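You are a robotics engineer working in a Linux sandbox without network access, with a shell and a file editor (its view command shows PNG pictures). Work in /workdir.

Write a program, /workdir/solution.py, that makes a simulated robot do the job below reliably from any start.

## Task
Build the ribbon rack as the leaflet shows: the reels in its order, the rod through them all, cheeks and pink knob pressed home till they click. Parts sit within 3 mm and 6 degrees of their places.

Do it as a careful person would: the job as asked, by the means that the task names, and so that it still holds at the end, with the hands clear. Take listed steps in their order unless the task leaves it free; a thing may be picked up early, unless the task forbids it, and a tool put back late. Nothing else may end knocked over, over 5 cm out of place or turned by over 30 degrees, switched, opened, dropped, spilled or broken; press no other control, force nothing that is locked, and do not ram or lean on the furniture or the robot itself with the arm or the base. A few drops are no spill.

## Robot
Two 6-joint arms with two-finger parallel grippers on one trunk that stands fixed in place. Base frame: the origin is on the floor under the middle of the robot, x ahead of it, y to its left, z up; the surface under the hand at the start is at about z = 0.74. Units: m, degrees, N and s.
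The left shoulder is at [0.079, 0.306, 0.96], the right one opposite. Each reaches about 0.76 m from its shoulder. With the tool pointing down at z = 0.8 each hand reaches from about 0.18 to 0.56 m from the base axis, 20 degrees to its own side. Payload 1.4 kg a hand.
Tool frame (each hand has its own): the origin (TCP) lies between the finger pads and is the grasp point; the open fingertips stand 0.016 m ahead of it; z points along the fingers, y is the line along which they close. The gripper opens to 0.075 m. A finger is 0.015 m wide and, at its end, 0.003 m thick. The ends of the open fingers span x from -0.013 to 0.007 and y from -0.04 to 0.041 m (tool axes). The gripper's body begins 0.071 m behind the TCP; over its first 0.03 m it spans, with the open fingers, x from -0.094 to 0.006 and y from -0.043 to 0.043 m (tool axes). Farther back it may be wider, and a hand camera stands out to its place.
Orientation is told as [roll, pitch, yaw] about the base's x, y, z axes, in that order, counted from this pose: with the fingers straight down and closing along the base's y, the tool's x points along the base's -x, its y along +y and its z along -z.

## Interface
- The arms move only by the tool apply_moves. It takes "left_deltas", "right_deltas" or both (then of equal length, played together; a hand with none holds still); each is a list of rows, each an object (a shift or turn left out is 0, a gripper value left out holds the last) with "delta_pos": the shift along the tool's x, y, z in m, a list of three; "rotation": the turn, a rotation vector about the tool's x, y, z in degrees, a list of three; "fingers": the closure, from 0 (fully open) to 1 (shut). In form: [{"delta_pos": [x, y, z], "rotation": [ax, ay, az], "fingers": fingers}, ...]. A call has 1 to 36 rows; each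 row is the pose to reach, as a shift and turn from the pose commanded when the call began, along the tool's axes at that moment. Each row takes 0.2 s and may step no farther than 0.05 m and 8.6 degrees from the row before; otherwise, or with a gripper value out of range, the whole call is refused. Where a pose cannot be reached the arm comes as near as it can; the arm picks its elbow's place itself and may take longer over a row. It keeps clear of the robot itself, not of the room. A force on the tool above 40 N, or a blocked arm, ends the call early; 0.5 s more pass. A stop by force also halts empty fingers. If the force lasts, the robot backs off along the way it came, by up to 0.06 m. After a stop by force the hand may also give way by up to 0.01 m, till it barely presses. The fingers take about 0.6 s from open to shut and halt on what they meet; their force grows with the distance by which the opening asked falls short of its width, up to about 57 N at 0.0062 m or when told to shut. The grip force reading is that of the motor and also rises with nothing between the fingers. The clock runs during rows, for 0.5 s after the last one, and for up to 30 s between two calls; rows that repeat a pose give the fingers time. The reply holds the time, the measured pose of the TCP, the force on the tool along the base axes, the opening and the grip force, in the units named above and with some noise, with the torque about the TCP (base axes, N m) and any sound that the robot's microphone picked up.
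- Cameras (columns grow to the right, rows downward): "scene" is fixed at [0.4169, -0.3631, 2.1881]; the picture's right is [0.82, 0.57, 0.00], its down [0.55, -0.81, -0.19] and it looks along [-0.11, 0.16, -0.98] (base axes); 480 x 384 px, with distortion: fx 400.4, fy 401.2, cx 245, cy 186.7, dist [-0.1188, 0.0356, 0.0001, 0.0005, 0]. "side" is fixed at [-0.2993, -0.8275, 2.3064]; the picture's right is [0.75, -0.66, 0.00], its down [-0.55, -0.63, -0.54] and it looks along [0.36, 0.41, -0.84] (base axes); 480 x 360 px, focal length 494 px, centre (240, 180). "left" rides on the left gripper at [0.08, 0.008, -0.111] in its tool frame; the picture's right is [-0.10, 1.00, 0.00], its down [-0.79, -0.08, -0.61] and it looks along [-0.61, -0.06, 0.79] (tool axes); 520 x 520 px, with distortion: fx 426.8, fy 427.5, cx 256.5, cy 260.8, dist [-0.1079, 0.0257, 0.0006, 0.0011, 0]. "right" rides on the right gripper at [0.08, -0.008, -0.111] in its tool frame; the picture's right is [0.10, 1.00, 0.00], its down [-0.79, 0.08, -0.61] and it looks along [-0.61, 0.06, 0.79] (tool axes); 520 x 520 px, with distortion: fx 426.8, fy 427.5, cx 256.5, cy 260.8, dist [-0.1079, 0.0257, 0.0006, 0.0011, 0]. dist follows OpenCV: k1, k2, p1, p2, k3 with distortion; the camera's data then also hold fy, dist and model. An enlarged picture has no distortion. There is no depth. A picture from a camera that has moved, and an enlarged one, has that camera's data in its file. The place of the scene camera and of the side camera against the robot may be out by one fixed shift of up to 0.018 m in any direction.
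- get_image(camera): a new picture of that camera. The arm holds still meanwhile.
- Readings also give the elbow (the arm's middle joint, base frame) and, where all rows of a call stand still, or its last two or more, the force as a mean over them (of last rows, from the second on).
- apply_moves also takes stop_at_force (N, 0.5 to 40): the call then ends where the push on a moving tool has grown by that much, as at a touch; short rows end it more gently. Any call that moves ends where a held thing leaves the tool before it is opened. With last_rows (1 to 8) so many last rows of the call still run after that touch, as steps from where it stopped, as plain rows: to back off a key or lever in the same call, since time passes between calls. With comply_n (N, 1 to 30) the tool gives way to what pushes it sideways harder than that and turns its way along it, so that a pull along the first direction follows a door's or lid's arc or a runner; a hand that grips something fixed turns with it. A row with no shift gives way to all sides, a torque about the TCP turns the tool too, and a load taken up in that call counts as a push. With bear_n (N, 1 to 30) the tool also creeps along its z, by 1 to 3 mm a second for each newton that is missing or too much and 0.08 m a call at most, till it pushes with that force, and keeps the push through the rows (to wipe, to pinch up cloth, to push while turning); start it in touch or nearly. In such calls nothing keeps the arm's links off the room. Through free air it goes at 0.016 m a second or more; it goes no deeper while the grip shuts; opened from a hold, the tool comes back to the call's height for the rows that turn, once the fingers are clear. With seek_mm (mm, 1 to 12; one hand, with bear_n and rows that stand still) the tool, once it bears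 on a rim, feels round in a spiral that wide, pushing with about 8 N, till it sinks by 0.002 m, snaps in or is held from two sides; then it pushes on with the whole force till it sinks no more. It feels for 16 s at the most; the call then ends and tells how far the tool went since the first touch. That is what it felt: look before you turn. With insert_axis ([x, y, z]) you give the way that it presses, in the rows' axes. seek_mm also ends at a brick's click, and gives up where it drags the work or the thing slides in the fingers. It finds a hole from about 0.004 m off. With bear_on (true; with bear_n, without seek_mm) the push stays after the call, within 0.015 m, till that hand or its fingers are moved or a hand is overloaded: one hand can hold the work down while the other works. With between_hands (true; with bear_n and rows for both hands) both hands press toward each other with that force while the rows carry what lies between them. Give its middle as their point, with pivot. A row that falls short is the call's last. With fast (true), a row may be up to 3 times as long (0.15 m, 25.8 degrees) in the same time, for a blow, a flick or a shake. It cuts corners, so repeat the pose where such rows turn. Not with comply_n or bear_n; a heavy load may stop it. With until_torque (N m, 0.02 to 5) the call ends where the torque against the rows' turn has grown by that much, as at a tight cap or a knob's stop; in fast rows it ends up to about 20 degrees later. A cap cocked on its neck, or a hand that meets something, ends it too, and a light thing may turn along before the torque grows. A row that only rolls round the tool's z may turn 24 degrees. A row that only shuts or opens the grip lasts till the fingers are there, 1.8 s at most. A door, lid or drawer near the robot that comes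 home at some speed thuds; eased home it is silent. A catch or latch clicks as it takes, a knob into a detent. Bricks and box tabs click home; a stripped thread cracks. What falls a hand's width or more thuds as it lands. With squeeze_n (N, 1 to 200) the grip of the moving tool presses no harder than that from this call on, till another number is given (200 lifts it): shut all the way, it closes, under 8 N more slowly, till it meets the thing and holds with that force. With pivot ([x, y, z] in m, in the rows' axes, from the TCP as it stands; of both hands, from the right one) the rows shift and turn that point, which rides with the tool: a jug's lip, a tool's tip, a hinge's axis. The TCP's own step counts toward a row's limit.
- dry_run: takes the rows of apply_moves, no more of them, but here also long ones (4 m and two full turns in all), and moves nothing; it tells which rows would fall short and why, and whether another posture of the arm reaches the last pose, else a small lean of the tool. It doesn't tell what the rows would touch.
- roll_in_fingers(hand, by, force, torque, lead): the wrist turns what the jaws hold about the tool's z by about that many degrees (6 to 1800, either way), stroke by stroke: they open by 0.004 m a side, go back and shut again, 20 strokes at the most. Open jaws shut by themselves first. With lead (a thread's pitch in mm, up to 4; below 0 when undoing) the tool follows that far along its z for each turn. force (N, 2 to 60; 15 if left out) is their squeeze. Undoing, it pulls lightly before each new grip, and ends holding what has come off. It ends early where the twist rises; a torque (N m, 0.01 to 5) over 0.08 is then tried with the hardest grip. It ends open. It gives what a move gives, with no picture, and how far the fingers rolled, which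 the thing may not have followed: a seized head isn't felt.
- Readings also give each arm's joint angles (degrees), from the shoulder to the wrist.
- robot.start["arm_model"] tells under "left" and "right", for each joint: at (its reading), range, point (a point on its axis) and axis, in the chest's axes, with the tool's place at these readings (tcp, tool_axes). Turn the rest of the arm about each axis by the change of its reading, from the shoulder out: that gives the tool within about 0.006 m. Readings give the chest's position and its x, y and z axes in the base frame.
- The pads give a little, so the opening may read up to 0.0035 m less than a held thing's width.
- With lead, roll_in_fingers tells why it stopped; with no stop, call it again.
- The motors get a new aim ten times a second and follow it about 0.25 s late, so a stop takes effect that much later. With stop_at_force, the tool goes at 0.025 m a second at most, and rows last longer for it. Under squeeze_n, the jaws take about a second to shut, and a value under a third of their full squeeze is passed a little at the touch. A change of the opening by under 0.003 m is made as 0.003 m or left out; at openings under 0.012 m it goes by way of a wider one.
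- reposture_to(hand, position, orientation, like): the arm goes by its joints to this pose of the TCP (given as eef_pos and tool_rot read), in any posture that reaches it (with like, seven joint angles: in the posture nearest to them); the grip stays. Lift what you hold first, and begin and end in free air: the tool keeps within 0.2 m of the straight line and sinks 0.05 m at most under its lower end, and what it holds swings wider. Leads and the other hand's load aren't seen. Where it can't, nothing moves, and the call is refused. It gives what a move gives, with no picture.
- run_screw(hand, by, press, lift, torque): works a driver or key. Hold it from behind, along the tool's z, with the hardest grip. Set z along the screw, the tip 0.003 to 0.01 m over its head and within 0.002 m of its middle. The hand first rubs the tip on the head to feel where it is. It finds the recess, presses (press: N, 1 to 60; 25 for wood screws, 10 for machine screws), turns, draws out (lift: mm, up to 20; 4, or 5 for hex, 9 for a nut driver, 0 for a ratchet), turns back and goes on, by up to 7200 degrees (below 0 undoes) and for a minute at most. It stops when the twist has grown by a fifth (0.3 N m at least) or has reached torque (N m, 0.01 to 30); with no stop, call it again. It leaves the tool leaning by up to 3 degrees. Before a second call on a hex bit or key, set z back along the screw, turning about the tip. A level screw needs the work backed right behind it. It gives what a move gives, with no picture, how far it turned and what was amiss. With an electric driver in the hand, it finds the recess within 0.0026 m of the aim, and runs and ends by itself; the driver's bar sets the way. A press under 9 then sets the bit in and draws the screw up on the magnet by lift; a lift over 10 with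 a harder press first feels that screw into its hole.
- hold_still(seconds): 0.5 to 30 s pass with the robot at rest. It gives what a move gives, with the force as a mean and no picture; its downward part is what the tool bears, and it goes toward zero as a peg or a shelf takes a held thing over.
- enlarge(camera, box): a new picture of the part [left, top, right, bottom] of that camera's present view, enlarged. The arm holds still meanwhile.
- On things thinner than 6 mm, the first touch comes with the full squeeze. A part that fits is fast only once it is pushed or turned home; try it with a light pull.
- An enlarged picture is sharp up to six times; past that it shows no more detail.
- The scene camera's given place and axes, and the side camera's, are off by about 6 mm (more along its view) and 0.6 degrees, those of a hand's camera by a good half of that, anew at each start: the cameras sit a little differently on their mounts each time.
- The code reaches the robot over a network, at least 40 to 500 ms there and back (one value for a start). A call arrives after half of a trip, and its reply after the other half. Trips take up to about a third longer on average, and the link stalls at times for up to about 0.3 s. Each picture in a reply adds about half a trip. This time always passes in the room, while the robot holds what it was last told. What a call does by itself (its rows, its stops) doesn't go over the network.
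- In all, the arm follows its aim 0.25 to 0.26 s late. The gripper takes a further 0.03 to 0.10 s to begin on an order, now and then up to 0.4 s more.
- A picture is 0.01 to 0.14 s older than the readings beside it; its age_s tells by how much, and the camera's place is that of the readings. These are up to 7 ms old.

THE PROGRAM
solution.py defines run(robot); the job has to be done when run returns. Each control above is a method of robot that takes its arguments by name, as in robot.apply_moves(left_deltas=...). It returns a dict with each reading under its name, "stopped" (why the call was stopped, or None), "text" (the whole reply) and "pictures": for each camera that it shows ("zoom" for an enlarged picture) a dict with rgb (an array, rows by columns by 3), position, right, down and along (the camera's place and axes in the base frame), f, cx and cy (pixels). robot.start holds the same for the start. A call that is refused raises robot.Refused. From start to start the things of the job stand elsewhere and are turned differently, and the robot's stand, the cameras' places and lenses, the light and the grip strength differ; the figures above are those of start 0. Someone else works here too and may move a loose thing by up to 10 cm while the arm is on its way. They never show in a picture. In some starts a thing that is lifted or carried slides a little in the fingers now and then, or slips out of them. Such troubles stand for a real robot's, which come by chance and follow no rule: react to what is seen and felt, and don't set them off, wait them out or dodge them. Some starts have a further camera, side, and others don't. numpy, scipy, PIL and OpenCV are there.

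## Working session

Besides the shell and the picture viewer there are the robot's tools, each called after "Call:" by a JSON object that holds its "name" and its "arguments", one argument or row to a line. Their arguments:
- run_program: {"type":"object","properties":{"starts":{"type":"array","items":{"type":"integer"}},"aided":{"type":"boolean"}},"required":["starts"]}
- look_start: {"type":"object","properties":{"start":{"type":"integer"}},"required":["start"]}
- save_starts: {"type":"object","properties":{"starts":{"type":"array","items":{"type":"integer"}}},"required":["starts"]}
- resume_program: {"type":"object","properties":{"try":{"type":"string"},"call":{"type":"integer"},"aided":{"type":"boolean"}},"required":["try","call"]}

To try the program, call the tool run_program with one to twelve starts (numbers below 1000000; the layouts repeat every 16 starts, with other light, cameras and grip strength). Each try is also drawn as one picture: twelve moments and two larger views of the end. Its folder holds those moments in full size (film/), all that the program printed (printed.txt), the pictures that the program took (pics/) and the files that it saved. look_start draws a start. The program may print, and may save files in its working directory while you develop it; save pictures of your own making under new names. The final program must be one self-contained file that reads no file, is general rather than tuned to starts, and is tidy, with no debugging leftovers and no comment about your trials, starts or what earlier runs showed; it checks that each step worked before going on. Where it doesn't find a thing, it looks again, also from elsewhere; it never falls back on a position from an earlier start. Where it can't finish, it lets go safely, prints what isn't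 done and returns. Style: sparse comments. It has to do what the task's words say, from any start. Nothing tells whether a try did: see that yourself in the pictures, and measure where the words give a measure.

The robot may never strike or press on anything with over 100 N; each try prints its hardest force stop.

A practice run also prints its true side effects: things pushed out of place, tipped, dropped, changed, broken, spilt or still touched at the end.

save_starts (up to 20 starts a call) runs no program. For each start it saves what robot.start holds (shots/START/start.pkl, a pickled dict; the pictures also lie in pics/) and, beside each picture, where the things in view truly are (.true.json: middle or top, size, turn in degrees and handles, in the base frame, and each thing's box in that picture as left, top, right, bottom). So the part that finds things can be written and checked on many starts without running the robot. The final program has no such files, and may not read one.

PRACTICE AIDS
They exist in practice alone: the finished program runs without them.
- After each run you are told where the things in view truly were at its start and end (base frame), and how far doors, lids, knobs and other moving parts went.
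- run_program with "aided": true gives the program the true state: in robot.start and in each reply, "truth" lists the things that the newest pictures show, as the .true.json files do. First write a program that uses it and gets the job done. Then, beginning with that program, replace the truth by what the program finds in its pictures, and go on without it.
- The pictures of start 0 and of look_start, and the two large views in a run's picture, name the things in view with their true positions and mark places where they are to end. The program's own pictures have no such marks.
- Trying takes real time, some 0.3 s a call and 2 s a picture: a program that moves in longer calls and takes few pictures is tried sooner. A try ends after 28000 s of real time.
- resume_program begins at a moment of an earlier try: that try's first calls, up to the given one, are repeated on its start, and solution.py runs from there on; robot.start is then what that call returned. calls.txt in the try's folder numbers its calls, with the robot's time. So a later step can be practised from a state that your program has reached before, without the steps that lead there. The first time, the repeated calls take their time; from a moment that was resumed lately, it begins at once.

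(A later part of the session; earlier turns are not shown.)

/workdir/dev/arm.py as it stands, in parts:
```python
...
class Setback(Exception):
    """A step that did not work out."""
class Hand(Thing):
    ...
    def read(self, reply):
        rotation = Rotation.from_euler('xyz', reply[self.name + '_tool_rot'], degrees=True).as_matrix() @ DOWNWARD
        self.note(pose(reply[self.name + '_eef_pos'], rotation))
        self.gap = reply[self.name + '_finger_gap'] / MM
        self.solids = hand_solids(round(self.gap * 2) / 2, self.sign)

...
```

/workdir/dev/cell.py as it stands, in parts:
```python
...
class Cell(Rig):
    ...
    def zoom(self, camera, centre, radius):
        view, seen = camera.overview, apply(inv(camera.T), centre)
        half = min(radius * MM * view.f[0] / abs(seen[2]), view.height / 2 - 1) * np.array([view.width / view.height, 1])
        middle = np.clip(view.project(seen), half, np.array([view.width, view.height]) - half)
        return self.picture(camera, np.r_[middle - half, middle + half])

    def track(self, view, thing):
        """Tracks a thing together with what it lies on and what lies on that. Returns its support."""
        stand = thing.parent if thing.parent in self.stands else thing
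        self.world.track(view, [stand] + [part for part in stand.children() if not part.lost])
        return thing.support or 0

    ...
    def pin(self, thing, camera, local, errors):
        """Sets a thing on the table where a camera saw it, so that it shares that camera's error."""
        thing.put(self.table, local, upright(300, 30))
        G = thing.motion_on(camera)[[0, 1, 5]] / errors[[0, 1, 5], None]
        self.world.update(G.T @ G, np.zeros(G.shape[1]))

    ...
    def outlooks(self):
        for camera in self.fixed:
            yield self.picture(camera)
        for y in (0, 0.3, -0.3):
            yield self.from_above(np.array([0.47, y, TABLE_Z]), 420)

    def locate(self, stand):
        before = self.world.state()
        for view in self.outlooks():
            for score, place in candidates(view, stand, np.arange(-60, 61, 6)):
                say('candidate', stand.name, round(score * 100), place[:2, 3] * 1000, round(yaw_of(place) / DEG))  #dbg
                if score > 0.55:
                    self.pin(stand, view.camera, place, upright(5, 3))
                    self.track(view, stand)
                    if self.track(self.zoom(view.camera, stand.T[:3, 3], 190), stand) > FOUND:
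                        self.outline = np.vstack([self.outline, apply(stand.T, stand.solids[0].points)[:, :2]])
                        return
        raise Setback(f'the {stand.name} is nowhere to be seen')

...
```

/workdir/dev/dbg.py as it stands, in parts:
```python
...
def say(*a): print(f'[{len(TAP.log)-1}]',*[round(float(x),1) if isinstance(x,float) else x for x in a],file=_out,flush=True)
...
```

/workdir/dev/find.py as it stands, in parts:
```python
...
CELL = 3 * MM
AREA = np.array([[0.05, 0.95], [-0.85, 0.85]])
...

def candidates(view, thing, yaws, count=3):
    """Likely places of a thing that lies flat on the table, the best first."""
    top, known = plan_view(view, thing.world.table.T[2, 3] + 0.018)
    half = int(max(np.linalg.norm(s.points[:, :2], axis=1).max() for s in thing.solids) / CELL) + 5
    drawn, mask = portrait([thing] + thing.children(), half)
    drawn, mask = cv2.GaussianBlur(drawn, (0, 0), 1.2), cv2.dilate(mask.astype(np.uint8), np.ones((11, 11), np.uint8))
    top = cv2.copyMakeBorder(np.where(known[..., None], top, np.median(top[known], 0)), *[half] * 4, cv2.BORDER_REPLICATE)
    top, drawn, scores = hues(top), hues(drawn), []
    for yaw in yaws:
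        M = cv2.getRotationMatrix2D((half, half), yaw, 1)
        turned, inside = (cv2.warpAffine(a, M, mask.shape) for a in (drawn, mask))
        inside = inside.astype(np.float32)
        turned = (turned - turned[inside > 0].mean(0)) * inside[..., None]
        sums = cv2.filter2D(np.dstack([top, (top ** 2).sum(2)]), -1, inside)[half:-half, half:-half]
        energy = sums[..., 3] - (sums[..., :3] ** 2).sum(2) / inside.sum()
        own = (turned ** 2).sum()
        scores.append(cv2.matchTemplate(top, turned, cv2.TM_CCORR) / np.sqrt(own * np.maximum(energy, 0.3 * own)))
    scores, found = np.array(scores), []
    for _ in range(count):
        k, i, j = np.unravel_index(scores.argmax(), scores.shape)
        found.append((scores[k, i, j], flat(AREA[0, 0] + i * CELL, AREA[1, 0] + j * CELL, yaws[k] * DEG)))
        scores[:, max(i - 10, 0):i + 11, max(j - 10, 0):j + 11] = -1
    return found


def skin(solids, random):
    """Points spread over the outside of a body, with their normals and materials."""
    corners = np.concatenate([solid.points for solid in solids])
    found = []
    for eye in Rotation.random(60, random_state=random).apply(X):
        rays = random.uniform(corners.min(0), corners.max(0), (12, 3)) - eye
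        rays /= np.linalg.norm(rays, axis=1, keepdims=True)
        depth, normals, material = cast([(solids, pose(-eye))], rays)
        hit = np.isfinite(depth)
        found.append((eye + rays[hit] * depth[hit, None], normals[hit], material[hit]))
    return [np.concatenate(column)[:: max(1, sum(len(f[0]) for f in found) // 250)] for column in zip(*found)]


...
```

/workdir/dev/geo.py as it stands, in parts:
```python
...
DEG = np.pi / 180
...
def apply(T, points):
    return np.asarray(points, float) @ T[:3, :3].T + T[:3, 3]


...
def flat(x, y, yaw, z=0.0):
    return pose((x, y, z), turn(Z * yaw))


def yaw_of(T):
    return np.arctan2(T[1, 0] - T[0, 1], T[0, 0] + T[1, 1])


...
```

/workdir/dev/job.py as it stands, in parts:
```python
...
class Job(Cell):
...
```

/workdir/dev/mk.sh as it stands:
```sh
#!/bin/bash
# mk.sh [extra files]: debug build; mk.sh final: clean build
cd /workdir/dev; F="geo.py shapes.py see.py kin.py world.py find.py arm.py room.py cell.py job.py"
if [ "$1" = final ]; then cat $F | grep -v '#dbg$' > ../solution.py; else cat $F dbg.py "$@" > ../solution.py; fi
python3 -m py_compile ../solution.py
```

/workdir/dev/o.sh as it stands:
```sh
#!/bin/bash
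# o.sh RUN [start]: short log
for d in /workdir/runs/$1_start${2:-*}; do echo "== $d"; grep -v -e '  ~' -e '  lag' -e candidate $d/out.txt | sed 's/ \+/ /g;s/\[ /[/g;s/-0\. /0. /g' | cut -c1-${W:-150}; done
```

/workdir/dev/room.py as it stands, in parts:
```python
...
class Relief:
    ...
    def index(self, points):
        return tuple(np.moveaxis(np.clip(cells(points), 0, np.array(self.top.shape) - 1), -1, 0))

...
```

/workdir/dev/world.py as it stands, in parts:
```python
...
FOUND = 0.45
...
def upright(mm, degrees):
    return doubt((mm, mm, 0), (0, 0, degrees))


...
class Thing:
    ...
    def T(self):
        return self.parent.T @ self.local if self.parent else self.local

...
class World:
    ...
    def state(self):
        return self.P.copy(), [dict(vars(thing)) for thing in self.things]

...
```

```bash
        random, spots = np.random.default_rng(self.setbacks), []
        high, low = relief.widen(12), -relief.widen(12, -relief.top)
        level = relief.within & (high - low < 1 * MM) & (high < self.table.T[2, 3] + 0.012)
        for x, y in random.uniform(self.outline.min(0), self.outline.max(0), (20000, 2)):
            rest, yaw = part.kind.rests[random.integers(len(part.kind.rests))], random.uniform(-np.pi, np.pi)
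            index = relief.index(np.array([x, y]))
            if level[index] and len(spots) < 500:
                spot = flat(x, y, yaw, relief.top[index]) @ rest
                points = apply(spot, part.points)
                if level[relief.index(points)].all() and not (part is self.knob and self.in_lane(points)):
                    spots.append(spot)
        return spots

    def onward(self, part, spot, there, relief=None):
        """Each hand's grip costs at a spot, and the least cost of going on from there to the seat."""
        middle = {hand: self.holds(hand, part, spot, [LIFT], relief)[0] + part.kind.costs for hand in self.hands}
        return middle, min(min((middle[hand] + there[hand]).min(), 30 + middle[hand].min()) for hand in there)

    def route(self, part, direct=True):
        """The hand, hold and width with which to take a part, and whether that grip can seat it."""
        kind, relief = part.kind, self.relief(part)
        here = {hand: self.holds(hand, part, part.T, [LIFT], relief) for hand in self.hands}
        there = {hand: self.seat_costs(hand, part, self.base.T, relief) + kind.costs for hand in self.hands_for(part)}

        def best(onward):
            costs = {hand: here[hand][0] + cost for hand, cost in onward.items()}
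            hand = min(costs, key=lambda hand: costs[hand].min())
            k = costs[hand].argmin()
            return costs[hand][k], hand, kind.holds[here[hand][1][k], k], kind.widths[k]

        def by_way_of(spot, relief=None):
            middle, rest = self.onward(part, spot, there, relief)
            cost, *choice = best(middle)
            return cost + rest + 4 + miss(spot, part.T) / 300, *choice, False

        options = [(*best(there), True)] if direct else []
        if not direct or options[0][0] > 12:
            spots = sorted(self.spots(part, relief), key=lambda spot: by_way_of(spot)[0])
            options += [by_way_of(spot, relief) for spot in spots[:25]]
        cost, *choice = min(options, key=lambda option: option[0])
        say('route', part.name, round(options[0][0], 1), round(cost, 1), choice[0].name, tool_words(part.T @ choice[1]), choice[2], choice[3])  #dbg
        if np.isinf(cost):
            raise Setback(f'no hand can take the {part.name}')
        return choice

    def hands_for(self, part):
        return {self.rod: [self.left], self.knob: [self.right]}.get(part, self.hands)

    # Taking and laying

    def grasp(self, hand, thing, hold, width, alone=True):
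        self.travel(hand, poised(thing.T @ hold, 65), alone, gap=opened(width))
        self.look(hand, thing)
        self.move(hand, poised(thing.T @ hold, 32), 10)
        self.look(hand, thing)
        for _ in range(3):
            self.move(hand, thing.T @ hold, 6)
            if miss(thing.T @ hold, hand.T) < 3:
                break
        hand.shut = True
        self.set_gap(hand, 0)
        say('grasped', thing.name, hand.gap, mmdeg(gap_of(thing.T @ hold, hand.T)))  #dbg
        if abs(hand.gap - width + 1) > 3.5:
            thing.lost = True
            raise Setback(f'the fingers missed the {thing.name}')

    def withdraw(self, hand):
        """Lifts the held part clear, after drawing it out of the rack if it sticks in it."""
        part = hand.held
        if part.entry.any():
            offset = part.on(self.base)[:3, 3] - part.seat[:3, 3]
            share = offset @ part.entry / (part.entry @ part.entry)
            if -0.2 < share < 1 and abs(offset[0]) < 0.012 and part.on(self.base)[1, 1] > 0.95:
                self.move(hand, pose(part.T[:3, :3] @ part.entry * (1 - share)) @ hand.T, 5)
        self.move(hand, raised(hand.T, 18), 5, rest=0)

    def take(self, part, direct=True):
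        hand, hold, width, part.well_held = self.route(part, direct)
        self.grasp(hand, part, hold, width)
        if part.parent is not self.table:
            part.parent.loosen(upright(1.5, 0.7))
        local = part.on(hand)
        local[1, 3] = inv(hold)[1, 3]
        part.put(hand, local, np.zeros(6))
        part.loosen(doubt((1, 0.4, 1), 1), in_parent=True)
        hand.held, part.fitted = part, False
        self.withdraw(hand)

    def release(self, hand, parent=None, local=None):
        part, hand.held = hand.held, None
        if part:
            part.put(parent, local, part.kind.slack)
        self.relax(hand)
        self.set_gap(hand, opened(hand.gap - 4))
        hand.shut = False
        hand.loosen(np.full(6, 0.2 * DEG))
        self.move(hand, poised(hand.T, 40), 8)

    def lay(self, hand):
        """Lays the held part down so that it can be taken on to its seat."""
        part, relief = hand.held, self.relief()
        there = {hand: self.seat_costs(hand, part, self.base.T, relief) + part.kind.costs for hand in self.hands_for(part)}

        def by_way_of(spot, relief=None):
            cost, turn = self.turned(hand, spot, [LIFT], part.kind.flips[:1], relief)
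            if np.isfinite(cost):
                cost += min(self.onward(part, spot, there, relief)[1], 60) + miss(spot, part.T) / 300
            return cost, spot @ turn

        spots = sorted(self.spots(part, relief), key=lambda spot: by_way_of(spot)[0])
        cost, spot = min((by_way_of(spot, relief) for spot in spots[:40]), key=lambda option: option[0])
        say('lay', part.name, round(cost, 1), spot[:3, 3] * 1000, spot[:3, 1] * 10, tool_words(spot @ inv(part.local)))  #dbg
        if np.isinf(cost):
            raise Setback(f'there is no place to lay the {part.name}')
        below = min(self.stands, key=lambda stand: miss(spot, stand.T))
        spot = inv(below.T) @ spot

        def tool(height):
            return raised(below.T @ spot @ inv(part.local), height)

        self.travel(hand, tool(25))
        view = self.picture(hand.camera)
        self.track(view, below)
        self.refit(view, part, [STEADY, SLID, SLID], 0.9)
        self.move(hand, tool(6), 6, rest=0)
        self.feed(hand, [(tool(-4), 0 * Z)], 2)
        laid = part.on(self.table)
        laid[2, 3] = (inv(self.table.T) @ below.T @ spot)[2, 3]
        self.release(hand, self.table, laid)
        part.loosen(part.kind.slack * 2)
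        self.look(hand, part)
        say('laid', part.name, mmdeg(gap_of(below.T @ spot, part.T)))  #dbg

    def fetch(self, part):
        """Gets a part into a hand, in a grip that can seat it."""
        for _ in range(5):
            for hand in self.hands:
                if hand.held is part and part.well_held:
                    return hand
                if hand.held:
                    self.lay(hand)
            self.take(part)
        raise Setback(f'no grip on the {part.name} suits its place')
E
cat > job.py <<'E'


# ---------------------------------------------------------------- the job

DIVIDERS = [entry for k in (-1.5, -0.5, 0.5, 1.5) for entry in
            fan((0, k * PITCH, 29), (0, 180), 3, {11: abs(k) - 0.5}, range(-20, 50, 5))]
SETBACKS = 20


def tilted(point, about_x, about_y=0):
    return at(*point) @ spin(X, about_x) @ spin(Y, about_y) @ inv(at(*point))


class Load:
    """A held part on its way to its seat. Offsets are poses counted from the seat."""

    def __init__(self, base, hand, turn):
        self.base, self.hand, self.part, self.turn = base, hand, hand.held, turn

    def tool(self, offset):
        return self.base.T @ self.part.seat @ offset @ self.turn @ inv(self.part.local)

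    def error(self, offset=pose()):
        """In mm and degrees."""
        return gap_of(self.part.seat @ offset, self.part.on(self.base) @ inv(self.turn)) / doubt(1, 1)


class Job(Cell):
    def stations(self):
        """Free places to which the base can be drawn, its own first."""
        relief = self.relief(self.base, *self.base.children())
        free = relief.within & (relief.widen(9) < self.table.T[2, 3] + 2 * MM)
        foot = wire(self.base.solids[:1], 10)
        here = self.base.T
        goals = [flat(here[0, 3] + dx * MM, here[1, 3] + dy * MM, yaw * DEG, here[2, 3])
                 for dx in range(-175, 76, 25) for dy in range(-75, 76, 25) for yaw in range(-6, 19, 6)]
        return [here] + [goal for goal in goals if all(
            free[relief.index(apply(here @ nudge(gap_of(here, goal) * share), foot))].all() for share in (1, 0.75, 0.5))]

    def place_base(self):
        """Draws the base to where the hands reach all that is still to be fitted, unless it is there."""
        todo = [part for part in self.cheeks + self.reels[::4] + [self.rod, self.knob] if not part.fitted]
        picks = {(part, hand): np.minimum(self.holds(hand, part, part.T, [LIFT], self.relief(part))[0], 6) + part.kind.costs
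                 for part in todo for hand in self.hands_for(part)}

        def cost(station):
            total = 0 if station is stations[0] else 4 + miss(station, self.base.T) / 50
            for part in todo:
                total += min((self.seat_costs(hand, part, station) + picks[part, hand]).min() for hand in self.hands_for(part))
            return total

        stations = self.stations()
        costs = [cost(station) for station in stations]
        goal = stations[int(np.argmin(costs))]
        say('station', len(stations), round(costs[0], 1), round(min(costs), 1), self.base.T[:2, 3] * 1000, round(yaw_of(self.base.T) / DEG), goal[:2, 3] * 1000, round(yaw_of(goal) / DEG))  #dbg
        if goal is not stations[0]:
            self.draw_base(goal)

    def draw_base(self, goal):
        shift, relief = inv(self.base.T) @ goal, self.relief()
        handles = Kind(DIVIDERS + [(cheek.seat @ hold, width, 3 + cost) for cheek in self.cheeks if cheek.fitted
                                   for hold, width, cost in fan((0, 0, 6), (0, 180), 9.8, {0: 0}, range(-20, 50, 5))])
        costs = {hand: handles.costs + rate(hand, self.base.T @ handles.grips, opened(handles.widths), [LIFT], relief)
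                 + rate(hand, goal @ handles.grips, None, [LIFT]) for hand in self.hands}
        hand = min(costs, key=lambda hand: costs[hand].min())
        k = costs[hand].argmin()
        say('handle', hand.name, costs[hand][k], tool_words(self.base.T @ handles.grips[k]))  #dbg
        if np.isinf(costs[hand][k]):
            return
        self.grasp(hand, self.base, handles.grips[k], handles.widths[k])
        hold, start = hand.on(self.base), self.base.T
        self.feed(hand, [(start @ shift @ hold, 0 * Z)], 8)
        moved = hand.T @ inv(hold)
        self.base.local = flat(moved[0, 3], moved[1, 3], yaw_of(moved))
        self.base.loosen(upright(4, 3))
        self.release(hand)
        self.look(hand, self.base)
        say('drawn', mmdeg(gap_of(start @ shift, self.base.T)))  #dbg

    def bring(self, part, offset):
        """Fetches a part and holds it at an offset from its seat."""
        hand = self.fetch(part)

        def plan():
            ways = [LIFT + self.base.T[:3, :3] @ part.entry]
            cost, turn = self.turned(hand, self.base.T @ part.seat, ways, part.kind.flips, self.relief())
            if np.isinf(cost):
                part.well_held = False
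                raise Setback(f'the {part.name} cannot be set in its place in this grip')
            return Load(self.base, hand, turn)

        self.travel(hand, plan().tool(offset))
        self.look(hand, self.base)
        return plan()

    def lead(self, load, stages, step):
        """Leads a load through stages of (offset, push along the base's axes)."""
        self.feed(load.hand, [(load.tool(offset), self.base.T[:3, :3] @ push) for offset, push in stages], step)

    def touched(self, hand, load=True):
        """Looks again after the held part has met the base."""
        self.base.loosen(upright(3, 1.5))
        hand.loosen(np.full(6, 0.2 * DEG))
        self.look(hand, self.base, load)

    def leave(self, load):
        """Lets go of a part in its seat and sees that it is there."""
        part = load.part
        self.release(load.hand, self.base, part.seat @ load.turn)
        self.look(load.hand, part)
        error = load.error()
        say('  left', error)  #dbg
        if np.linalg.norm(error[:3]) > 3.5 or np.hypot(error[3], error[5]) > 6:
            raise Setback(f'the {part.name} does not sit in its place')

    def press(self, pushes):
        """Pushes with growing force, given for each hand as a direction, till something clicks."""
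        clicks, aims = self.clicks, {hand: hand.aim for hand in pushes}
        for force, rock in ((10, 0), (14, 2), (14, -2), (19, 0), (24, 2), (24, -2)):
            plans = {}
            for hand, direction in pushes.items():
                give = hand.give(force * direction)
                give *= min(1, 9 * DEG / np.abs(give).max())
                rocked = hand.nearest(hand.T @ spin(Y, rock)) - hand.nearest(hand.T)
                plans[hand] = np.linspace(hand.aim, aims[hand] + give + rocked, 5)[1:]
            self.play(plans)
            say('  press', force, *[(hand.aim - hand.q) / DEG for hand in pushes])  #dbg
            if self.clicks > clicks:
                break
        self.relax(*pushes)

    def fit_cheek(self, cheek):
        out = np.sign(cheek.seat[1, 3])

        def corner(x, y, z, tilt=1):
            """The tenon goes in by one corner, is led against two walls of the slot and then set upright."""
            return at(x, out * y, 12 + z) @ tilted((13, -out * 4.9, -43), out * 5 * tilt, 5 * tilt)

        load = self.bring(cheek, corner(-3.5, 5, 40))
        hand, watcher = load.hand, self.other(load.hand)
        yaws = yaw_of(self.base.T) / DEG - watcher.sign * np.array([75, 60, 45])
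        self.track(self.behold(watcher, cheek.T[:3, 3] - 0.04 * Z, yaws, (40, 30, 50), 430, alone=False), self.base)
        clicks = self.clicks
        for _ in range(6):
            self.move(hand, load.tool(corner(-3.5, 4, 14)), 6)
            self.look(hand, self.base)
            view = self.zoom(watcher.camera, cheek.T[:3, 3] - 0.025 * Z, 70)
            self.track(view, self.base)
            self.refit(view, cheek, [STEADY, SLID, SLID], 0.9)
            say('  hover', load.error(corner(-3.5, 4, 14)))  #dbg
            self.lead(load, [(corner(-3.5, 2.5, 4), (0, 0, 0)), (corner(-3.5, 2.5, -4), (0, 0, 0)),
                             (corner(-3.5, -1.5, -4.5), (0, -2 * out, -1)), (corner(1.5, -1, -4.5), (2, -out, -1)),
                             (corner(0.5, -0.5, -7, 0), (1, 0, -2)), (pose(), (0, 0, -3))], 1.5)
            self.touched(hand)
            say('  fed', load.error())  #dbg
            if self.clicks == clicks and load.error()[2] < 6:
                self.press({hand: -Z})
            if self.clicks > clicks:
                return self.leave(load)
            self.relax(hand)
            self.move(hand, raised(hand.T, 26 - load.error()[2]), 4)
        cheek.well_held = False
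        raise Setback(f'the {cheek.name} does not click into its slot')

    def fit_reel(self, reel):
        """A reel goes down along its cheek, or aslant: one rim enters, is led to its wall, and the other follows."""
        def rim(side, y, z):
            return at(0, y, z) @ tilted((0, side * 15, -26), -side * 6)

        def along_cheek(side):
            return [(at(0, 3 * side, 24), (0, side, 0)), (at(0, 3 * side, 11), (0, side, 0))]

        free = (0, 0, 0)
        if reel is self.reels[0]:
            above, hover, ways = at(0, -9, 62), at(0, -6, 30), [along_cheek(1)]
        elif reel is self.reels[-1]:
            above, hover = rim(1, -2, 72), rim(1, -2, 60)
            ways = [[(rim(1, -2, 41), free), (rim(1, 3.5, 41), (0, 1, 0)), (at(0, 1.3, 31), free)], along_cheek(-1)]
        else:
            above, hover = rim(-1, -7, 62), rim(-1, -2, 30)
            ways = [[(rim(-1, 3.5, 24), free), (rim(-1, 3.5, 9), free), (rim(-1, -2, 9), (0, -2, 0))]]
        ways[-1] += [(at(z=5), free), (at(z=-1.5), (0, 0, -1))]
        load = self.bring(reel, above)
        hand = load.hand
        for _ in range(5):
            self.move(hand, load.tool(above), 6, rest=0)
            self.move(hand, load.tool(hover), 5)
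            self.look(hand, self.base)
            say('  hover', load.error(hover))  #dbg
            if load.error(hover)[2] < 8:
                for stages in ways:
                    self.lead(load, stages, 2)
                    say('  led', load.error())  #dbg
                    if load.error(stages[-1][0])[2] > 9:
                        break
            self.touched(hand)
            say('  fed', load.error())  #dbg
            if load.error()[2] < 6:
                return self.leave(load)
            self.relax(hand)
            self.move(hand, raised(hand.T, max(5, -load.error(above)[2])), 6)
        reel.well_held = False
        raise Setback(f'the {reel.name} does not enter its bay')

    def fit_rod(self, rod):
        if self.in_lane(apply(self.knob.T, self.knob.points)) and not any(hand.held for hand in self.hands):
            self.take(self.knob, direct=False)
        load = self.bring(rod, at(0, 232, 12))
        hand, out, misses = load.hand, 222, 0
        while out > 0:
            if out > 200:
                self.aim_at(load, at(0, 219, 0), (0, -216.5, 0))
            shift = [(0, -0.5), (0, 1.5), (0, -2.5), (2, -0.5), (-2, -0.5)][misses % 5]
            goal = next(stop for stop in (180, 145, 110, 75, 45, 12, -3) if stop < out - 10 or stop < 0)
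            before = self.base.T  #dbg
            self.move(hand, load.tool(at(shift[0], goal, shift[1])), 4)
            self.base.loosen(doubt((0, 5, 0), 0))
            self.touched(hand, load=False)
            out = load.error()[1]
            say('  fed', goal, load.error(), 'base', mmdeg(gap_of(before, self.base.T))[[0, 1, 5]])  #dbg
            if out > goal + 11:
                misses += 1
                if misses > 9:
                    raise Setback('the rod does not go through')
                out += 14
                self.move(hand, load.tool(at(0, out, -0.5)), 4)
            elif goal < 0:
                break
        rod.seat = at(0, 104.5 + max(out, 0), AXIS_Z)
        self.leave(load)

    def aim_at(self, load, offset, point):
        """Holds a load at an offset, till one of its points is well on the line of the rod."""
        for _ in range(4):
            self.move(load.hand, load.tool(offset), 5)
            self.look(load.hand, self.base)
            error = load.error(offset)
            error = error[:3] + np.cross(error[3:] * DEG, point)
            say('  aim', error, load.error(offset))  #dbg
            if np.hypot(error[0], error[2]) < 2:
                break
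            self.move(load.hand, load.tool(pose(0.008 * unit(load.part.entry) + 0.005 * Z) @ offset), 6, rest=0)

    def fit_knob(self, knob):
        load = self.bring(knob, at(0, -42, 8))
        costs, spins = self.holds(self.left, self.rod, self.rod.T, [LIFT], self.relief(self.rod))
        k = (costs + ROD.costs + ROD.seating).argmin()
        self.grasp(self.left, self.rod, ROD.holds[spins[k], k], ROD.widths[k], alone=False)
        self.base.loosen(upright(2, 1))
        clicks, along = self.clicks, self.base.T[:3, 1]
        for _ in range(5):
            self.aim_at(load, at(y=-26), (0, 12, 0))
            self.lead(load, [(at(y=1), (0, 1, 0))], 2.5)
            self.touched(self.right)
            say('  fed', load.error())  #dbg
            if self.clicks == clicks and load.error()[1] > -11:
                self.press({self.left: -along, self.right: along})
                self.touched(self.right)
                say('  pressed', load.error())  #dbg
            if self.clicks > clicks:
                self.release(self.left)
                return self.leave(load)
        raise Setback('the knob does not click on')

    def recover(self):
        """Frees the hands, gets them out of the way and finds out where everything is."""
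        for hand in self.hands:
            if hand.emptied():
                hand.held.lost = True
                self.release(hand, self.table, hand.held.on(self.table))
            elif hand.shut and not hand.held:
                self.release(hand)
        for hand in self.hands:
            if hand.held:
                self.relax(hand)
                self.withdraw(hand)
        self.survey()
        if not any(hand.held for hand in self.hands):
            self.place_base()

    def build(self):
        steps = {CHEEK: self.fit_cheek, REEL: self.fit_reel, ROD: self.fit_rod, KNOB: self.fit_knob}
        while self.setbacks < SETBACKS:
            try:
                self.recover()
                for part in self.parts:
                    if not part.fitted:
                        steps[part.kind](part)
                        part.fitted = True
                self.park(*self.hands)
                return
            except Setback as setback:
                print(f'Setback: {setback}')
                say('SETBACK', setback)  #dbg
                self.setbacks += 1


def run(robot):
    Job(robot).build()
E
cat >> dbg.py <<'E'
def show_clues(clues,place):
    if os.environ.get('NOOV'): return
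    c=clues[-1];im=c.view.rgb.copy();w=cv2.resize(c.worth[...,MATERIALS.index(c.part.solids[0].material)],im.shape[1::-1])
    w=np.dstack([(127+127*w).astype(np.uint8)]*3)
    for p in c.view.project(apply(inv(c.T)@place,c.part.points)): 
        for i in (im,w): cv2.circle(i,(int(p[0]),int(p[1])),0,(255,0,255),-1)
    cv2.imwrite(f'clue_{len(TAP.log)-1:03d}.jpg',np.hstack([im,w])[...,::-1])
E
sed -i "s/KEEP=('local','offset','q','gap','aim','sag','way','fitted','mount','lag')/KEEP=('local','offset','q','gap','aim','sag','way','fitted','mount','rubbing','lost','reading')/" dbg.py
sed -i 's/\[j.base\]+j.boards/j.stands/' off.py
python3 - <<'E'
s=open('/workdir/dev/off.py').read()
a=s.index("if __name__");b=s.index("_logs={}")
s=s[:a]+s[b:]+'''if __name__=='__main__':
  for s in map(int,sys.argv[1:]):
    j=make(s);print('== start',s,flush=True);t0=time.time()
    def draw(goal): j.base.local=inv(j.table.T)@goal
    j.draw_base=draw;j.place_base();t1=time.time()
    for p in j.parts:
        try: hand,hold,w,direct=j.route(p)
        except Setback as e: print(e)
        p.parent,p.local=j.base,p.seat
    print(round(t1-t0,1),round(time.time()-t1,1),flush=True)
'''
open('/workdir/dev/off.py','w').write(s)
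E
sed -i "s/grep -v '  ~'/grep -v -e '  ~' -e '  lag' -e candidate/" o.sh
./mk.sh; python3 off.py 1; cat > t.py <<'E'
from off import *
import off;off._out=open('/dev/null','w');os.environ['NOOV']='1'
for s in range(16):
    j=Job(Tap(Fake(s)));o=[]
    for t,T in zip(j.stands,layout(s)):
        o+=[t.name[:5]]+[f'{100*sc:.0f}/{miss(T,p):.0f}' for sc,p in candidates(j.fixed[0].overview,t,np.arange(-60,61,6))]
    print(s,*o)
E
python3 t.py
```

```text
== start 1
[0] station 136 inf 17.5 [439.  73.] -20 [414.  73.] 18
[0] route right cheek 0.1 0.1 left yaw -10 lean 20 slope 0 9.8 True
[0] route left cheek 0.0 0.0 left yaw -10 lean 15 slope 0 9.8 True
[0] route red reel 0.7 0.7 right yaw 89 lean 25 slope 0 51 True
[0] route yellow reel 0.5 0.5 right yaw 89 lean 20 slope 0 51 True
[0] route green reel 0.4 0.4 right yaw 89 lean 25 slope 0 51 True
[0] route blue reel 0.2 0.2 right yaw 89 lean 20 slope 0 51 True
[0] route purple reel 0.1 0.1 right yaw 89 lean 20 slope 0 51 True
[0] route rod inf 14.0 left yaw 80 lean 5 slope 0 24 False
[0] route knob inf 10.3 left yaw 80 lean 10 slope 0 24 False
3.0 5.2
0 base 76/7 60/40 59/26 frame 85/6 56/29 54/38 reel  75/11 45/666 40/24
1 base 62/21 52/16 48/283 frame 78/23 54/56 47/11 reel  54/21 39/607 37/65
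2 base 86/15 61/29 60/41 frame 88/11 57/29 57/40 reel  77/14 46/627 41/37
3 base 86/7 60/37 60/35 frame 59/1 46/634 42/505 reel  85/7 44/33 43/40
4 base 80/17 58/20 56/49 frame 83/19 53/54 51/14 reel  68/26 42/653 36/60
5 base 80/12 58/42 56/27 frame 77/10 50/39 49/30 reel  71/6 39/35 36/643
6 base 86/21 64/40 59/40 frame 69/21 47/40 46/37 reel  66/31 38/56 36/12
7 base 83/22 61/45 58/33 frame 83/25 56/33 51/49 reel  72/23 43/634 38/46
8 base 86/16 63/29 60/43 frame 86/16 56/43 55/30 reel  82/15 45/595 43/34
9 base 73/22 54/55 52/13 frame 81/19 55/14 54/52 reel  86/17 45/34 44/18
10 base 80/9 58/41 55/26 frame 83/13 53/44 51/24 reel  72/19 46/626 40/15
11 base 74/7 58/28 48/39 frame 63/13 45/47 44/607 reel  77/3 41/35 40/31
12 base 85/11 61/43 60/25 frame 70/11 47/27 41/622 reel  78/26 43/51 41/57
13 base 79/4 57/33 55/33 frame 64/7 42/35 41/34 reel  70/5 41/42 37/29
14 base 84/22 65/45 60/33 frame 80/19 55/31 52/44 reel  86/16 46/49 44/43
15 base 63/11 55/48 51/83 frame 84/8 54/39 54/29 reel  73/22 43/622 41/33
```

```bash
cd /workdir/dev; python3 - <<'E'
def sub(f,a,b):
    s=open(f).read();assert s.count(a)==1,(f,a,s.count(a));open(f,'w').write(s.replace(a,b))
sub('find.py','''def candidates(view, thing, yaws, count=3):
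    """Likely places of a thing that lies flat on the table, the best first."""''','''def likely_place(view, thing, yaws):
    """The place where a thing that lies flat on the table fits a picture best, and how well."""''')
s=open('find.py').read();a=s.index("    scores, found = np.array(scores), []");b=s.index("def skin")
s=s[:a]+'''    k, i, j = np.unravel_index(np.argmax(scores), np.shape(scores))
    return flat(AREA[0, 0] + i * CELL, AREA[1, 0] + j * CELL, yaws[k] * DEG), scores[k][i, j]


'''+s[b:]
open('find.py','w').write(s)
s=open('cell.py').read();a=s.index("        before = self.world.state()\n        for view in self.outlooks");b=s.index("        raise Setback(f'the {stand.name} is nowhere")
s=s[:a]+'''        for view in self.outlooks():
            place, score = likely_place(view, stand, np.arange(-60, 61, 6))
            say('candidate', stand.name, round(score * 100), place[:2, 3] * 1000, round(yaw_of(place) / DEG))  #dbg
            if score > 0.5:
                self.pin(stand, view.camera, place, upright(5, 3))
                self.track(view, stand)
                if self.track(self.zoom(view.camera, stand.T[:3, 3], 190), stand) > FOUND:
                    self.outline = np.vstack([self.outline, apply(stand.T, stand.solids[0].points)[:, :2]])
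                    return
'''+s[b:]
open('cell.py','w').write(s)
sub('job.py',"SETBACKS = 20","SETBACKS = 20\nSETBACKS = 5  #dbg")
E
./mk.sh
```

```text
(no output)
```

Call:
{"name": "run_program", "arguments": {
  "starts": [4,8,11,13,14,0]
}}

```text
start 4: the program ran to its end; ended at 212 s after 106 calls; force stops 0; side effects: none; picture: runs/019_start4/film.png
truly, at the start (base frame, m): ribbon rack base middle [0.385, 0.003, 0.759], turned -94.0 degrees; red ribbon reel middle [0.413, -0.391, 0.775], turned 2.0 degrees; yellow ribbon reel middle [0.292, -0.359, 0.775], turned 2.0 degrees; green ribbon reel middle [0.409, -0.241, 0.775], turned 2.0 degrees; blue ribbon reel middle [0.29, -0.279, 0.775], turned 2.0 degrees; purple ribbon reel middle [0.411, -0.316, 0.775], turned 2.0 degrees; rack rod middle [0.297, 0.331, 0.774], turned 17.0 degrees; rack cheek middle [0.427, 0.42, 0.782], turned -73.0 degrees; rack cheek middle [0.457, 0.324, 0.782], turned -73.0 degrees; end knob middle [0.391, 0.293, 0.764], turned 17.0 degrees; ribbon rack reel parts board middle [0.351, -0.317, 0.754], turned -88.0 degrees; ribbon rack frame parts board middle [0.385, 0.354, 0.756], turned -73.0 degrees
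truly, at the end (base frame, m): ribbon rack base middle [0.388, 0.0, 0.759], turned -94.0 degrees; red ribbon reel middle [0.413, -0.391, 0.775], turned 2.0 degrees; yellow ribbon reel middle [0.292, -0.359, 0.775], turned 2.0 degrees; green ribbon reel middle [0.409, -0.241, 0.775], turned 2.0 degrees; blue ribbon reel middle [0.29, -0.279, 0.775], turned 2.0 degrees; purple ribbon reel middle [0.411, -0.316, 0.775], turned 2.0 degrees; rack rod middle [0.297, 0.331, 0.774], turned 17.0 degrees; rack cheek middle [0.427, 0.42, 0.782], turned -73.0 degrees; rack cheek middle [0.383, -0.089, 0.78], turned -94.0 degrees; end knob middle [0.391, 0.293, 0.764], turned 17.0 degrees; ribbon rack reel parts board middle [0.351, -0.317, 0.754], turned -88.0 degrees; ribbon rack frame parts board middle [0.385, 0.354, 0.756], turned -73.0 degrees
Setback: a pose was out of reach
Setback: the fingers missed the right cheek
Setback: a pose was out of reach
Setback: a pose was out of reach
Setback: a pose was out of reach

start 8: the program ran to its end; ended at 780 s after 364 calls; force stops 0; side effects: rb knob is still touched; picture: runs/019_start8/film.png
truly, at the start (base frame, m): ribbon rack base middle [0.484, -0.051, 0.759], turned -92.0 degrees; red ribbon reel middle [0.517, -0.417, 0.775], turned -7.0 degrees; yellow ribbon reel middle [0.403, -0.367, 0.775], turned -7.0 degrees; green ribbon reel middle [0.536, -0.269, 0.775], turned -6.0 degrees; blue ribbon reel middle [0.413, -0.288, 0.775], turned -7.0 degrees; purple ribbon reel middle [0.527, -0.343, 0.775], turned -7.0 degrees; rack rod middle [0.401, 0.249, 0.774], turned 6.0 degrees; rack cheek middle [0.546, 0.31, 0.782], turned -84.0 degrees; rack cheek middle [0.556, 0.211, 0.782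], turned -84.0 degrees; end knob middle [0.486, 0.194, 0.764], turned 6.0 degrees; ribbon rack frame parts board middle [0.491, 0.254, 0.756], turned -84.0 degrees; ribbon rack reel parts board middle [0.467, -0.335, 0.754], turned -97.0 degrees
truly, at the end (base frame, m): ribbon rack base middle [0.487, -0.071, 0.759], turned -92.0 degrees; red ribbon reel middle [0.489, -0.002, 0.787], turned -2.0 degrees; yellow ribbon reel middle [0.488, -0.036, 0.787], turned 179.0 degrees; green ribbon reel middle [0.487, -0.071, 0.787], turned -2.0 degrees; blue ribbon reel middle [0.486, -0.104, 0.787], turned -2.0 degrees; purple ribbon reel middle [0.484, -0.139, 0.787], turned -2.0 degrees; rack rod middle [0.487, -0.064, 0.79], turned 178.0 degrees; rack cheek middle [0.49, 0.018, 0.78], turned -92.0 degrees; rack cheek middle [0.484, -0.16, 0.78], turned -92.0 degrees; end knob middle [0.25, -0.546, 0.961], turned 92.0 degrees; ribbon rack reel parts board middle [0.469, -0.336, 0.754], turned -97.0 degrees; ribbon rack frame parts board middle [0.485, 0.253, 0.756], turned -83.0 degrees
Setback: the rod is not where it was
Setback: the knob does not sit in the fingers
Setback: the knob does not sit in the fingers
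Setback: there is no place to lay the knob
Setback: there is no place to lay the knob

start 11: the program ran to its end; ended at 798 s after 343 calls; force stops 0; side effects: rb knob is still touched; picture: runs/019_start11/film.png
truly, at the start (base frame, m): ribbon rack base middle [0.514, 0.024, 0.759], turned -88.0 degrees; red ribbon reel middle [0.515, -0.368, 0.775], turned -6.0 degrees; yellow ribbon reel middle [0.399, -0.321, 0.775], turned -6.0 degrees; green ribbon reel middle [0.53, -0.218, 0.775], turned -5.0 degrees; blue ribbon reel middle [0.407, -0.241, 0.775], turned -5.0 degrees; purple ribbon reel middle [0.523, -0.293, 0.775], turned -6.0 degrees; rack rod middle [0.392, 0.306, 0.774], turned 18.0 degrees; rack cheek middle [0.522, 0.396, 0.782], turned -72.0 degrees; rack cheek middle [0.552, 0.301, 0.782], turned -72.0 degrees; end knob middle [0.487, 0.269, 0.764], turned 18.0 degrees; ribbon rack frame parts board middle [0.48, 0.33, 0.756], turned -72.0 degrees; ribbon rack reel parts board middle [0.463, -0.287, 0.754], turned -96.0 degrees
truly, at the end (base frame, m): ribbon rack base middle [0.519, 0.006, 0.759], turned -90.0 degrees; red ribbon reel middle [0.518, 0.074, 0.787], turned 0.0 degrees; yellow ribbon reel middle [0.519, 0.04, 0.787], turned 0.0 degrees; green ribbon reel middle [0.519, 0.005, 0.787], turned 0.0 degrees; blue ribbon reel middle [0.519, -0.029, 0.787], turned 0.0 degrees; purple ribbon reel middle [0.519, -0.063, 0.787], turned 0.0 degrees; rack rod middle [0.519, 0.009, 0.79], turned 0.0 degrees; rack cheek middle [0.518, 0.095, 0.78], turned -90.0 degrees; rack cheek middle [0.519, -0.083, 0.78], turned -90.0 degrees; end knob middle [0.264, -0.555, 0.931], turned 174.0 degrees; ribbon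 rack frame parts board middle [0.479, 0.33, 0.756], turned -73.0 degrees; ribbon rack reel parts board middle [0.464, -0.287, 0.754], turned -96.0 degrees
Setback: the knob does not sit in the fingers
Setback: the knob does not sit in the fingers
Setback: there is no place to lay the knob
Setback: there is no place to lay the knob
Setback: there is no place to lay the knob

start 13: the program ran to its end; ended at 520 s after 245 calls; force stops 0; side effects: none; picture: runs/019_start13/film.png
truly, at the start (base frame, m): ribbon rack base middle [0.418, 0.056, 0.759], turned -87.0 degrees; red ribbon reel middle [0.429, -0.339, 0.775], turned -2.0 degrees; yellow ribbon reel middle [0.31, -0.3, 0.775], turned -2.0 degrees; green ribbon reel middle [0.435, -0.189, 0.775], turned -1.0 degrees; blue ribbon reel middle [0.313, -0.22, 0.775], turned -2.0 degrees; purple ribbon reel middle [0.432, -0.264, 0.775], turned -2.0 degrees; rack rod middle [0.283, 0.368, 0.774], turned 13.0 degrees; rack cheek middle [0.42, 0.447, 0.782], turned -77.0 degrees; rack cheek middle [0.442, 0.349, 0.782], turned -77.0 degrees; end knob middle [0.374, 0.323, 0.764], turned 13.0 degrees; ribbon rack frame parts board middle [0.373, 0.385, 0.756], turned -77.0 degrees; ribbon rack reel parts board middle [0.372, -0.262, 0.754], turned -92.0 degrees; leaflet middle [0.714, 0.03, 0.873], turned -106.0 degrees
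truly, at the end (base frame, m): ribbon rack base middle [0.419, 0.055, 0.759], turned -88.0 degrees; red ribbon reel middle [0.417, 0.124, 0.787], turned 2.0 degrees; yellow ribbon reel middle [0.418, 0.089, 0.787], turned -178.0 degrees; green ribbon reel middle [0.419, 0.055, 0.787], turned -178.0 degrees; blue ribbon reel middle [0.42, 0.022, 0.787], turned -178.0 degrees; purple ribbon reel middle [0.422, -0.012, 0.787], turned -178.0 degrees; rack rod middle [0.252, 0.174, 0.749], turned 168.0 degrees; rack cheek middle [0.416, 0.144, 0.78], turned -88.0 degrees; rack cheek middle [0.422, -0.034, 0.78], turned -89.0 degrees; end knob middle [0.324, 0.2, 0.752], turned -5.0 degrees; ribbon rack frame parts board middle [0.371, 0.384, 0.756], turned -77.0 degrees; ribbon rack reel parts board middle [0.371, -0.262, 0.754], turned -92.0 degrees; doll quilt middle [0.591, -0.482, 0.759], its own corners [[0.567, -0.525, 0.741], [0.502, -0.471, 0.741], [0.722, -0.483, 0.741], [0.674, -0.597, 0.741]], 26% lying open
Setback: the rod is not where it was
Setback: a pose was out of reach
Setback: a pose was out of reach
Setback: a pose was out of reach
Setback: a pose was out of reach

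start 14: the program ran to its end; ended at 494 s after 228 calls; force stops 0; side effects: rb rod is still touched; picture: runs/019_start14/film.png
truly, at the start (base frame, m): ribbon rack base middle [0.47, 0.022, 0.759], turned -84.0 degrees; red ribbon reel middle [0.484, -0.377, 0.775], turned 5.0 degrees; yellow ribbon reel middle [0.361, -0.352, 0.775], turned 5.0 degrees; green ribbon reel middle [0.471, -0.227, 0.775], turned 6.0 degrees; blue ribbon reel middle [0.354, -0.273, 0.775], turned 5.0 degrees; purple ribbon reel middle [0.478, -0.302, 0.775], turned 5.0 degrees; rack rod middle [0.352, 0.316, 0.774], turned 8.0 degrees; rack cheek middle [0.495, 0.384, 0.782], turned -82.0 degrees; rack cheek middle [0.509, 0.285, 0.782], turned -82.0 degrees; end knob middle [0.439, 0.265, 0.764], turned 8.0 degrees; ribbon rack frame parts board middle [0.443, 0.326, 0.756], turned -82.0 degrees; ribbon rack reel parts board middle [0.418, -0.307, 0.754], turned -85.0 degrees
truly, at the end (base frame, m): ribbon rack base middle [0.472, 0.021, 0.759], turned -85.0 degrees; red ribbon reel middle [0.465, 0.089, 0.787], turned 5.0 degrees; yellow ribbon reel middle [0.468, 0.055, 0.787], turned 5.0 degrees; green ribbon reel middle [0.472, 0.021, 0.787], turned 5.0 degrees; blue ribbon reel middle [0.474, -0.012, 0.787], turned -175.0 degrees; purple ribbon reel middle [0.478, -0.046, 0.787], turned -175.0 degrees; rack rod middle [0.338, 0.609, 0.917], turned 142.0 degrees; rack cheek middle [0.464, 0.11, 0.78], turned -85.0 degrees; rack cheek middle [0.48, -0.068, 0.78], turned -85.0 degrees; end knob middle [0.346, 0.068, 0.752], turned 136.0 degrees; ribbon rack reel parts board middle [0.417, -0.307, 0.754], turned -85.0 degrees; ribbon rack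 frame parts board middle [0.435, 0.325, 0.756], turned -83.0 degrees; doll quilt middle [0.641, -0.532, 0.759], its own corners [[0.617, -0.575, 0.741], [0.552, -0.521, 0.741], [0.772, -0.533, 0.741], [0.724, -0.647, 0.741]], 26% lying open
Setback: the rod does not sit in the fingers
Setback: there is no place to lay the rod
Setback: there is no place to lay the rod
Setback: there is no place to lay the rod
Setback: there is no place to lay the rod

start 0: the program ran to its end; ended at 317 s after 141 calls; force stops 0; side effects: rb cheek0 is still touched; picture: runs/019_start0/film.png
truly, at the start (base frame, m): ribbon rack base middle [0.454, -0.146, 0.759], turned -90.0 degrees; red ribbon reel middle [0.467, -0.541, 0.775], turned -3.0 degrees; yellow ribbon reel middle [0.349, -0.5, 0.775], turned -3.0 degrees; green ribbon reel middle [0.474, -0.391, 0.775], turned -2.0 degrees; blue ribbon reel middle [0.353, -0.42, 0.775], turned -2.0 degrees; purple ribbon reel middle [0.471, -0.466, 0.775], turned -3.0 degrees; rack rod middle [0.328, 0.223, 0.774], turned -12.0 degrees; rack cheek middle [0.485, 0.237, 0.782], turned -102.0 degrees; rack cheek middle [0.464, 0.139, 0.782], turned -102.0 degrees; end knob middle [0.392, 0.144, 0.764], turned -12.0 degrees; ribbon rack reel parts board middle [0.411, -0.463, 0.754], turned -93.0 degrees; ribbon rack frame parts board middle [0.416, 0.201, 0.756], turned -102.0 degrees; leaflet middle [0.696, -0.125, 0.873], turned -88.0 degrees
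truly, at the end (base frame, m): ribbon rack base middle [0.282, 0.469, 0.903], turned -61.0 degrees; red ribbon reel middle [0.467, -0.541, 0.775], turned -3.0 degrees; yellow ribbon reel middle [0.349, -0.5, 0.775], turned -3.0 degrees; green ribbon reel middle [0.474, -0.391, 0.775], turned -2.0 degrees; blue ribbon reel middle [0.353, -0.42, 0.775], turned -2.0 degrees; purple ribbon reel middle [0.471, -0.466, 0.775], turned -3.0 degrees; rack rod middle [0.328, 0.223, 0.774], turned -12.0 degrees; rack cheek middle [0.247, 0.551, 0.931], turned -60.0 degrees; rack cheek middle [0.332, 0.393, 0.914], turned -62.0 degrees; end knob middle [0.391, 0.144, 0.764], turned -12.0 degrees; ribbon rack reel parts board middle [0.411, -0.463, 0.754], turned -93.0 degrees; ribbon rack frame parts board middle [0.416, 0.201, 0.756], turned -102.0 degrees
Setback: the left cheek does not click into its slot
Setback: the base is nowhere to be seen
Setback: the base is nowhere to be seen
Setback: there is no place to lay the left cheek
Setback: there is no place to lay the left cheek
```

```bash
cd /workdir/dev; W=130 ./o.sh 019 4 | head -24; W=130 ./o.sh 019 0 | head -42
```

```text
== /workdir/runs/019_start4
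[9] station 188 10.3 10.3 [376.7 -4.8] -4 [376.7 -4.8] -4
[9] route right cheek 0.1 0.1 left yaw 17 lean 20 slope 1 9.8 True
[15] grasped right cheek 9.6 [1. 0. 0.3 -0.1 0.1 0. ]
[23] hover [0.3 0.3 -4.2 0.9 0. -0.1]
[25] fed [-1.8 0.2 12.4 -0.2 0.1 -0.7]
[30] hover [-1. 5.2 -5.4 1.4 0.6 0.4]
[32] fed [-2.2 0.7 12.7 -0.6 0. -0.5]
[37] hover [5. -2.8 3. 0. 0.4 0.3]
[40] fed [0.9 0.4 1.7 0.1 -0.3 -0.2]
[41] press 10 [0.7 6.5 3.3 0.8 -0.2 1.2]
[42] press 14 [0.3 8.1 3.5 2. -2.1 1.2]
[43] ! ['heard: snap']
[43] press 14 [0.8 7.4 4.7 0.3 0.3 1.5]
[46] ! ["left hand out of reach, approached as far as the arm can: row 1 (row 1: the arm can't take that pose from this posture; s
[47] SETBACK a pose was out of reach
[59] station 207 8.8 8.8 [403.4 0.7] -4 [403.4 0.7] -4
[59] route right cheek 0.0 0.0 right yaw -4 lean 15 slope -1 9.8 True
[67] grasped right cheek 0.0 [5. -1.9 -31.7 0. 1.9 -0.8]
[67] SETBACK the fingers missed the right cheek
[80] seek right cheek [397.8 -88. ] 70 3 [212. -266.2 760.2] [-1.1 2.5 9.6]
[81] ! ["right hand out of reach, approached as far as the arm can: row 12 (row 12: the arm would meet the robot's body; short by 
[82] SETBACK a pose was out of reach
[92] seek right cheek [397.8 -88. ] 70 3 [214.2 -270. 756.8] [0.1 0.7 10. ]
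== /workdir/runs/019_start0
[9] station 166 13.8 13.8 [444.1 -132.7] 0 [444.1 -132.7] 0
[9] route right cheek 4.7 4.7 right yaw 78 lean 35 slope -0 48.0 True
[15] grasped right cheek 47.0 [-1.6 0.5 -1.3 0. -0.2 -0.1]
[23] hover [0.9 -3.7 -1.9 -1.7 -0.6 -0.2]
[25] fed [-0.1 1.4 1.5 0.9 -0.7 -0.3]
[26] press 10 [-0.1 4.8 2.6 -1.6 3.9 -0.4]
[27] ! ['heard: snap']
[27] press 14 [0.6 5.4 3.1 -1.7 7.3 0.5]
[32] left [0. -0.4 0.6 0.9 0.1 -0.4]
[32] route left cheek 0.5 0.5 left yaw -12 lean 25 slope 1 9.8 True
[39] grasped left cheek 9.6 [0.3 0.3 -0.7 0. 0.1 0.1]
[47] hover [-2.3 6.6 -6.6 1.5 1. 0.6]
[50] fed [-2.3 0. 13. -0.7 0.2 -0.6]
[55] hover [-6. 3.9 -12.3 1.8 1.6 0.1]
[58] fed [-4.2 0. 12.6 -0.3 0.7 -0.7]
[63] hover [-0.8 0.6 -2.5 0.6 0.3 0.1]
[66] fed [-1.6 0. 13. -0.3 0.4 -0.5]
[71] hover [0.6 -0.4 -3.6 0.4 -0.2 -0.2]
[74] fed [-3.5 0.5 12.7 -0.5 0.6 -0.7]
[79] hover [-0.3 -0.1 -3.5 0.4 0.2 0. ]
[82] fed [-3.5 0.2 12.6 -0.2 0.9 -0.8]
[87] hover [-1.4 -0.5 -5.4 0.6 0.1 -0.1]
[90] fed [-1.4 0.1 12.7 -0.4 0.2 -0.5]
[91] ! ['heard: snap']
[92] SETBACK the left cheek does not click into its slot
[106] ! ['heard: pop']
[107] SETBACK the base is nowhere to be seen
[121] SETBACK the base is nowhere to be seen
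[131] lay left cheek inf [460.6 -217.4 740.7] [0. 0. -10.] yaw -58 lean 0 slope -89
[131] SETBACK there is no place to lay the left cheek
[141] lay left cheek inf [421.7 -107. 759.8] [-3.4 9.4 0. ] yaw 20 lean -65 slope -1
[141] SETBACK there is no place to lay the left cheek
```

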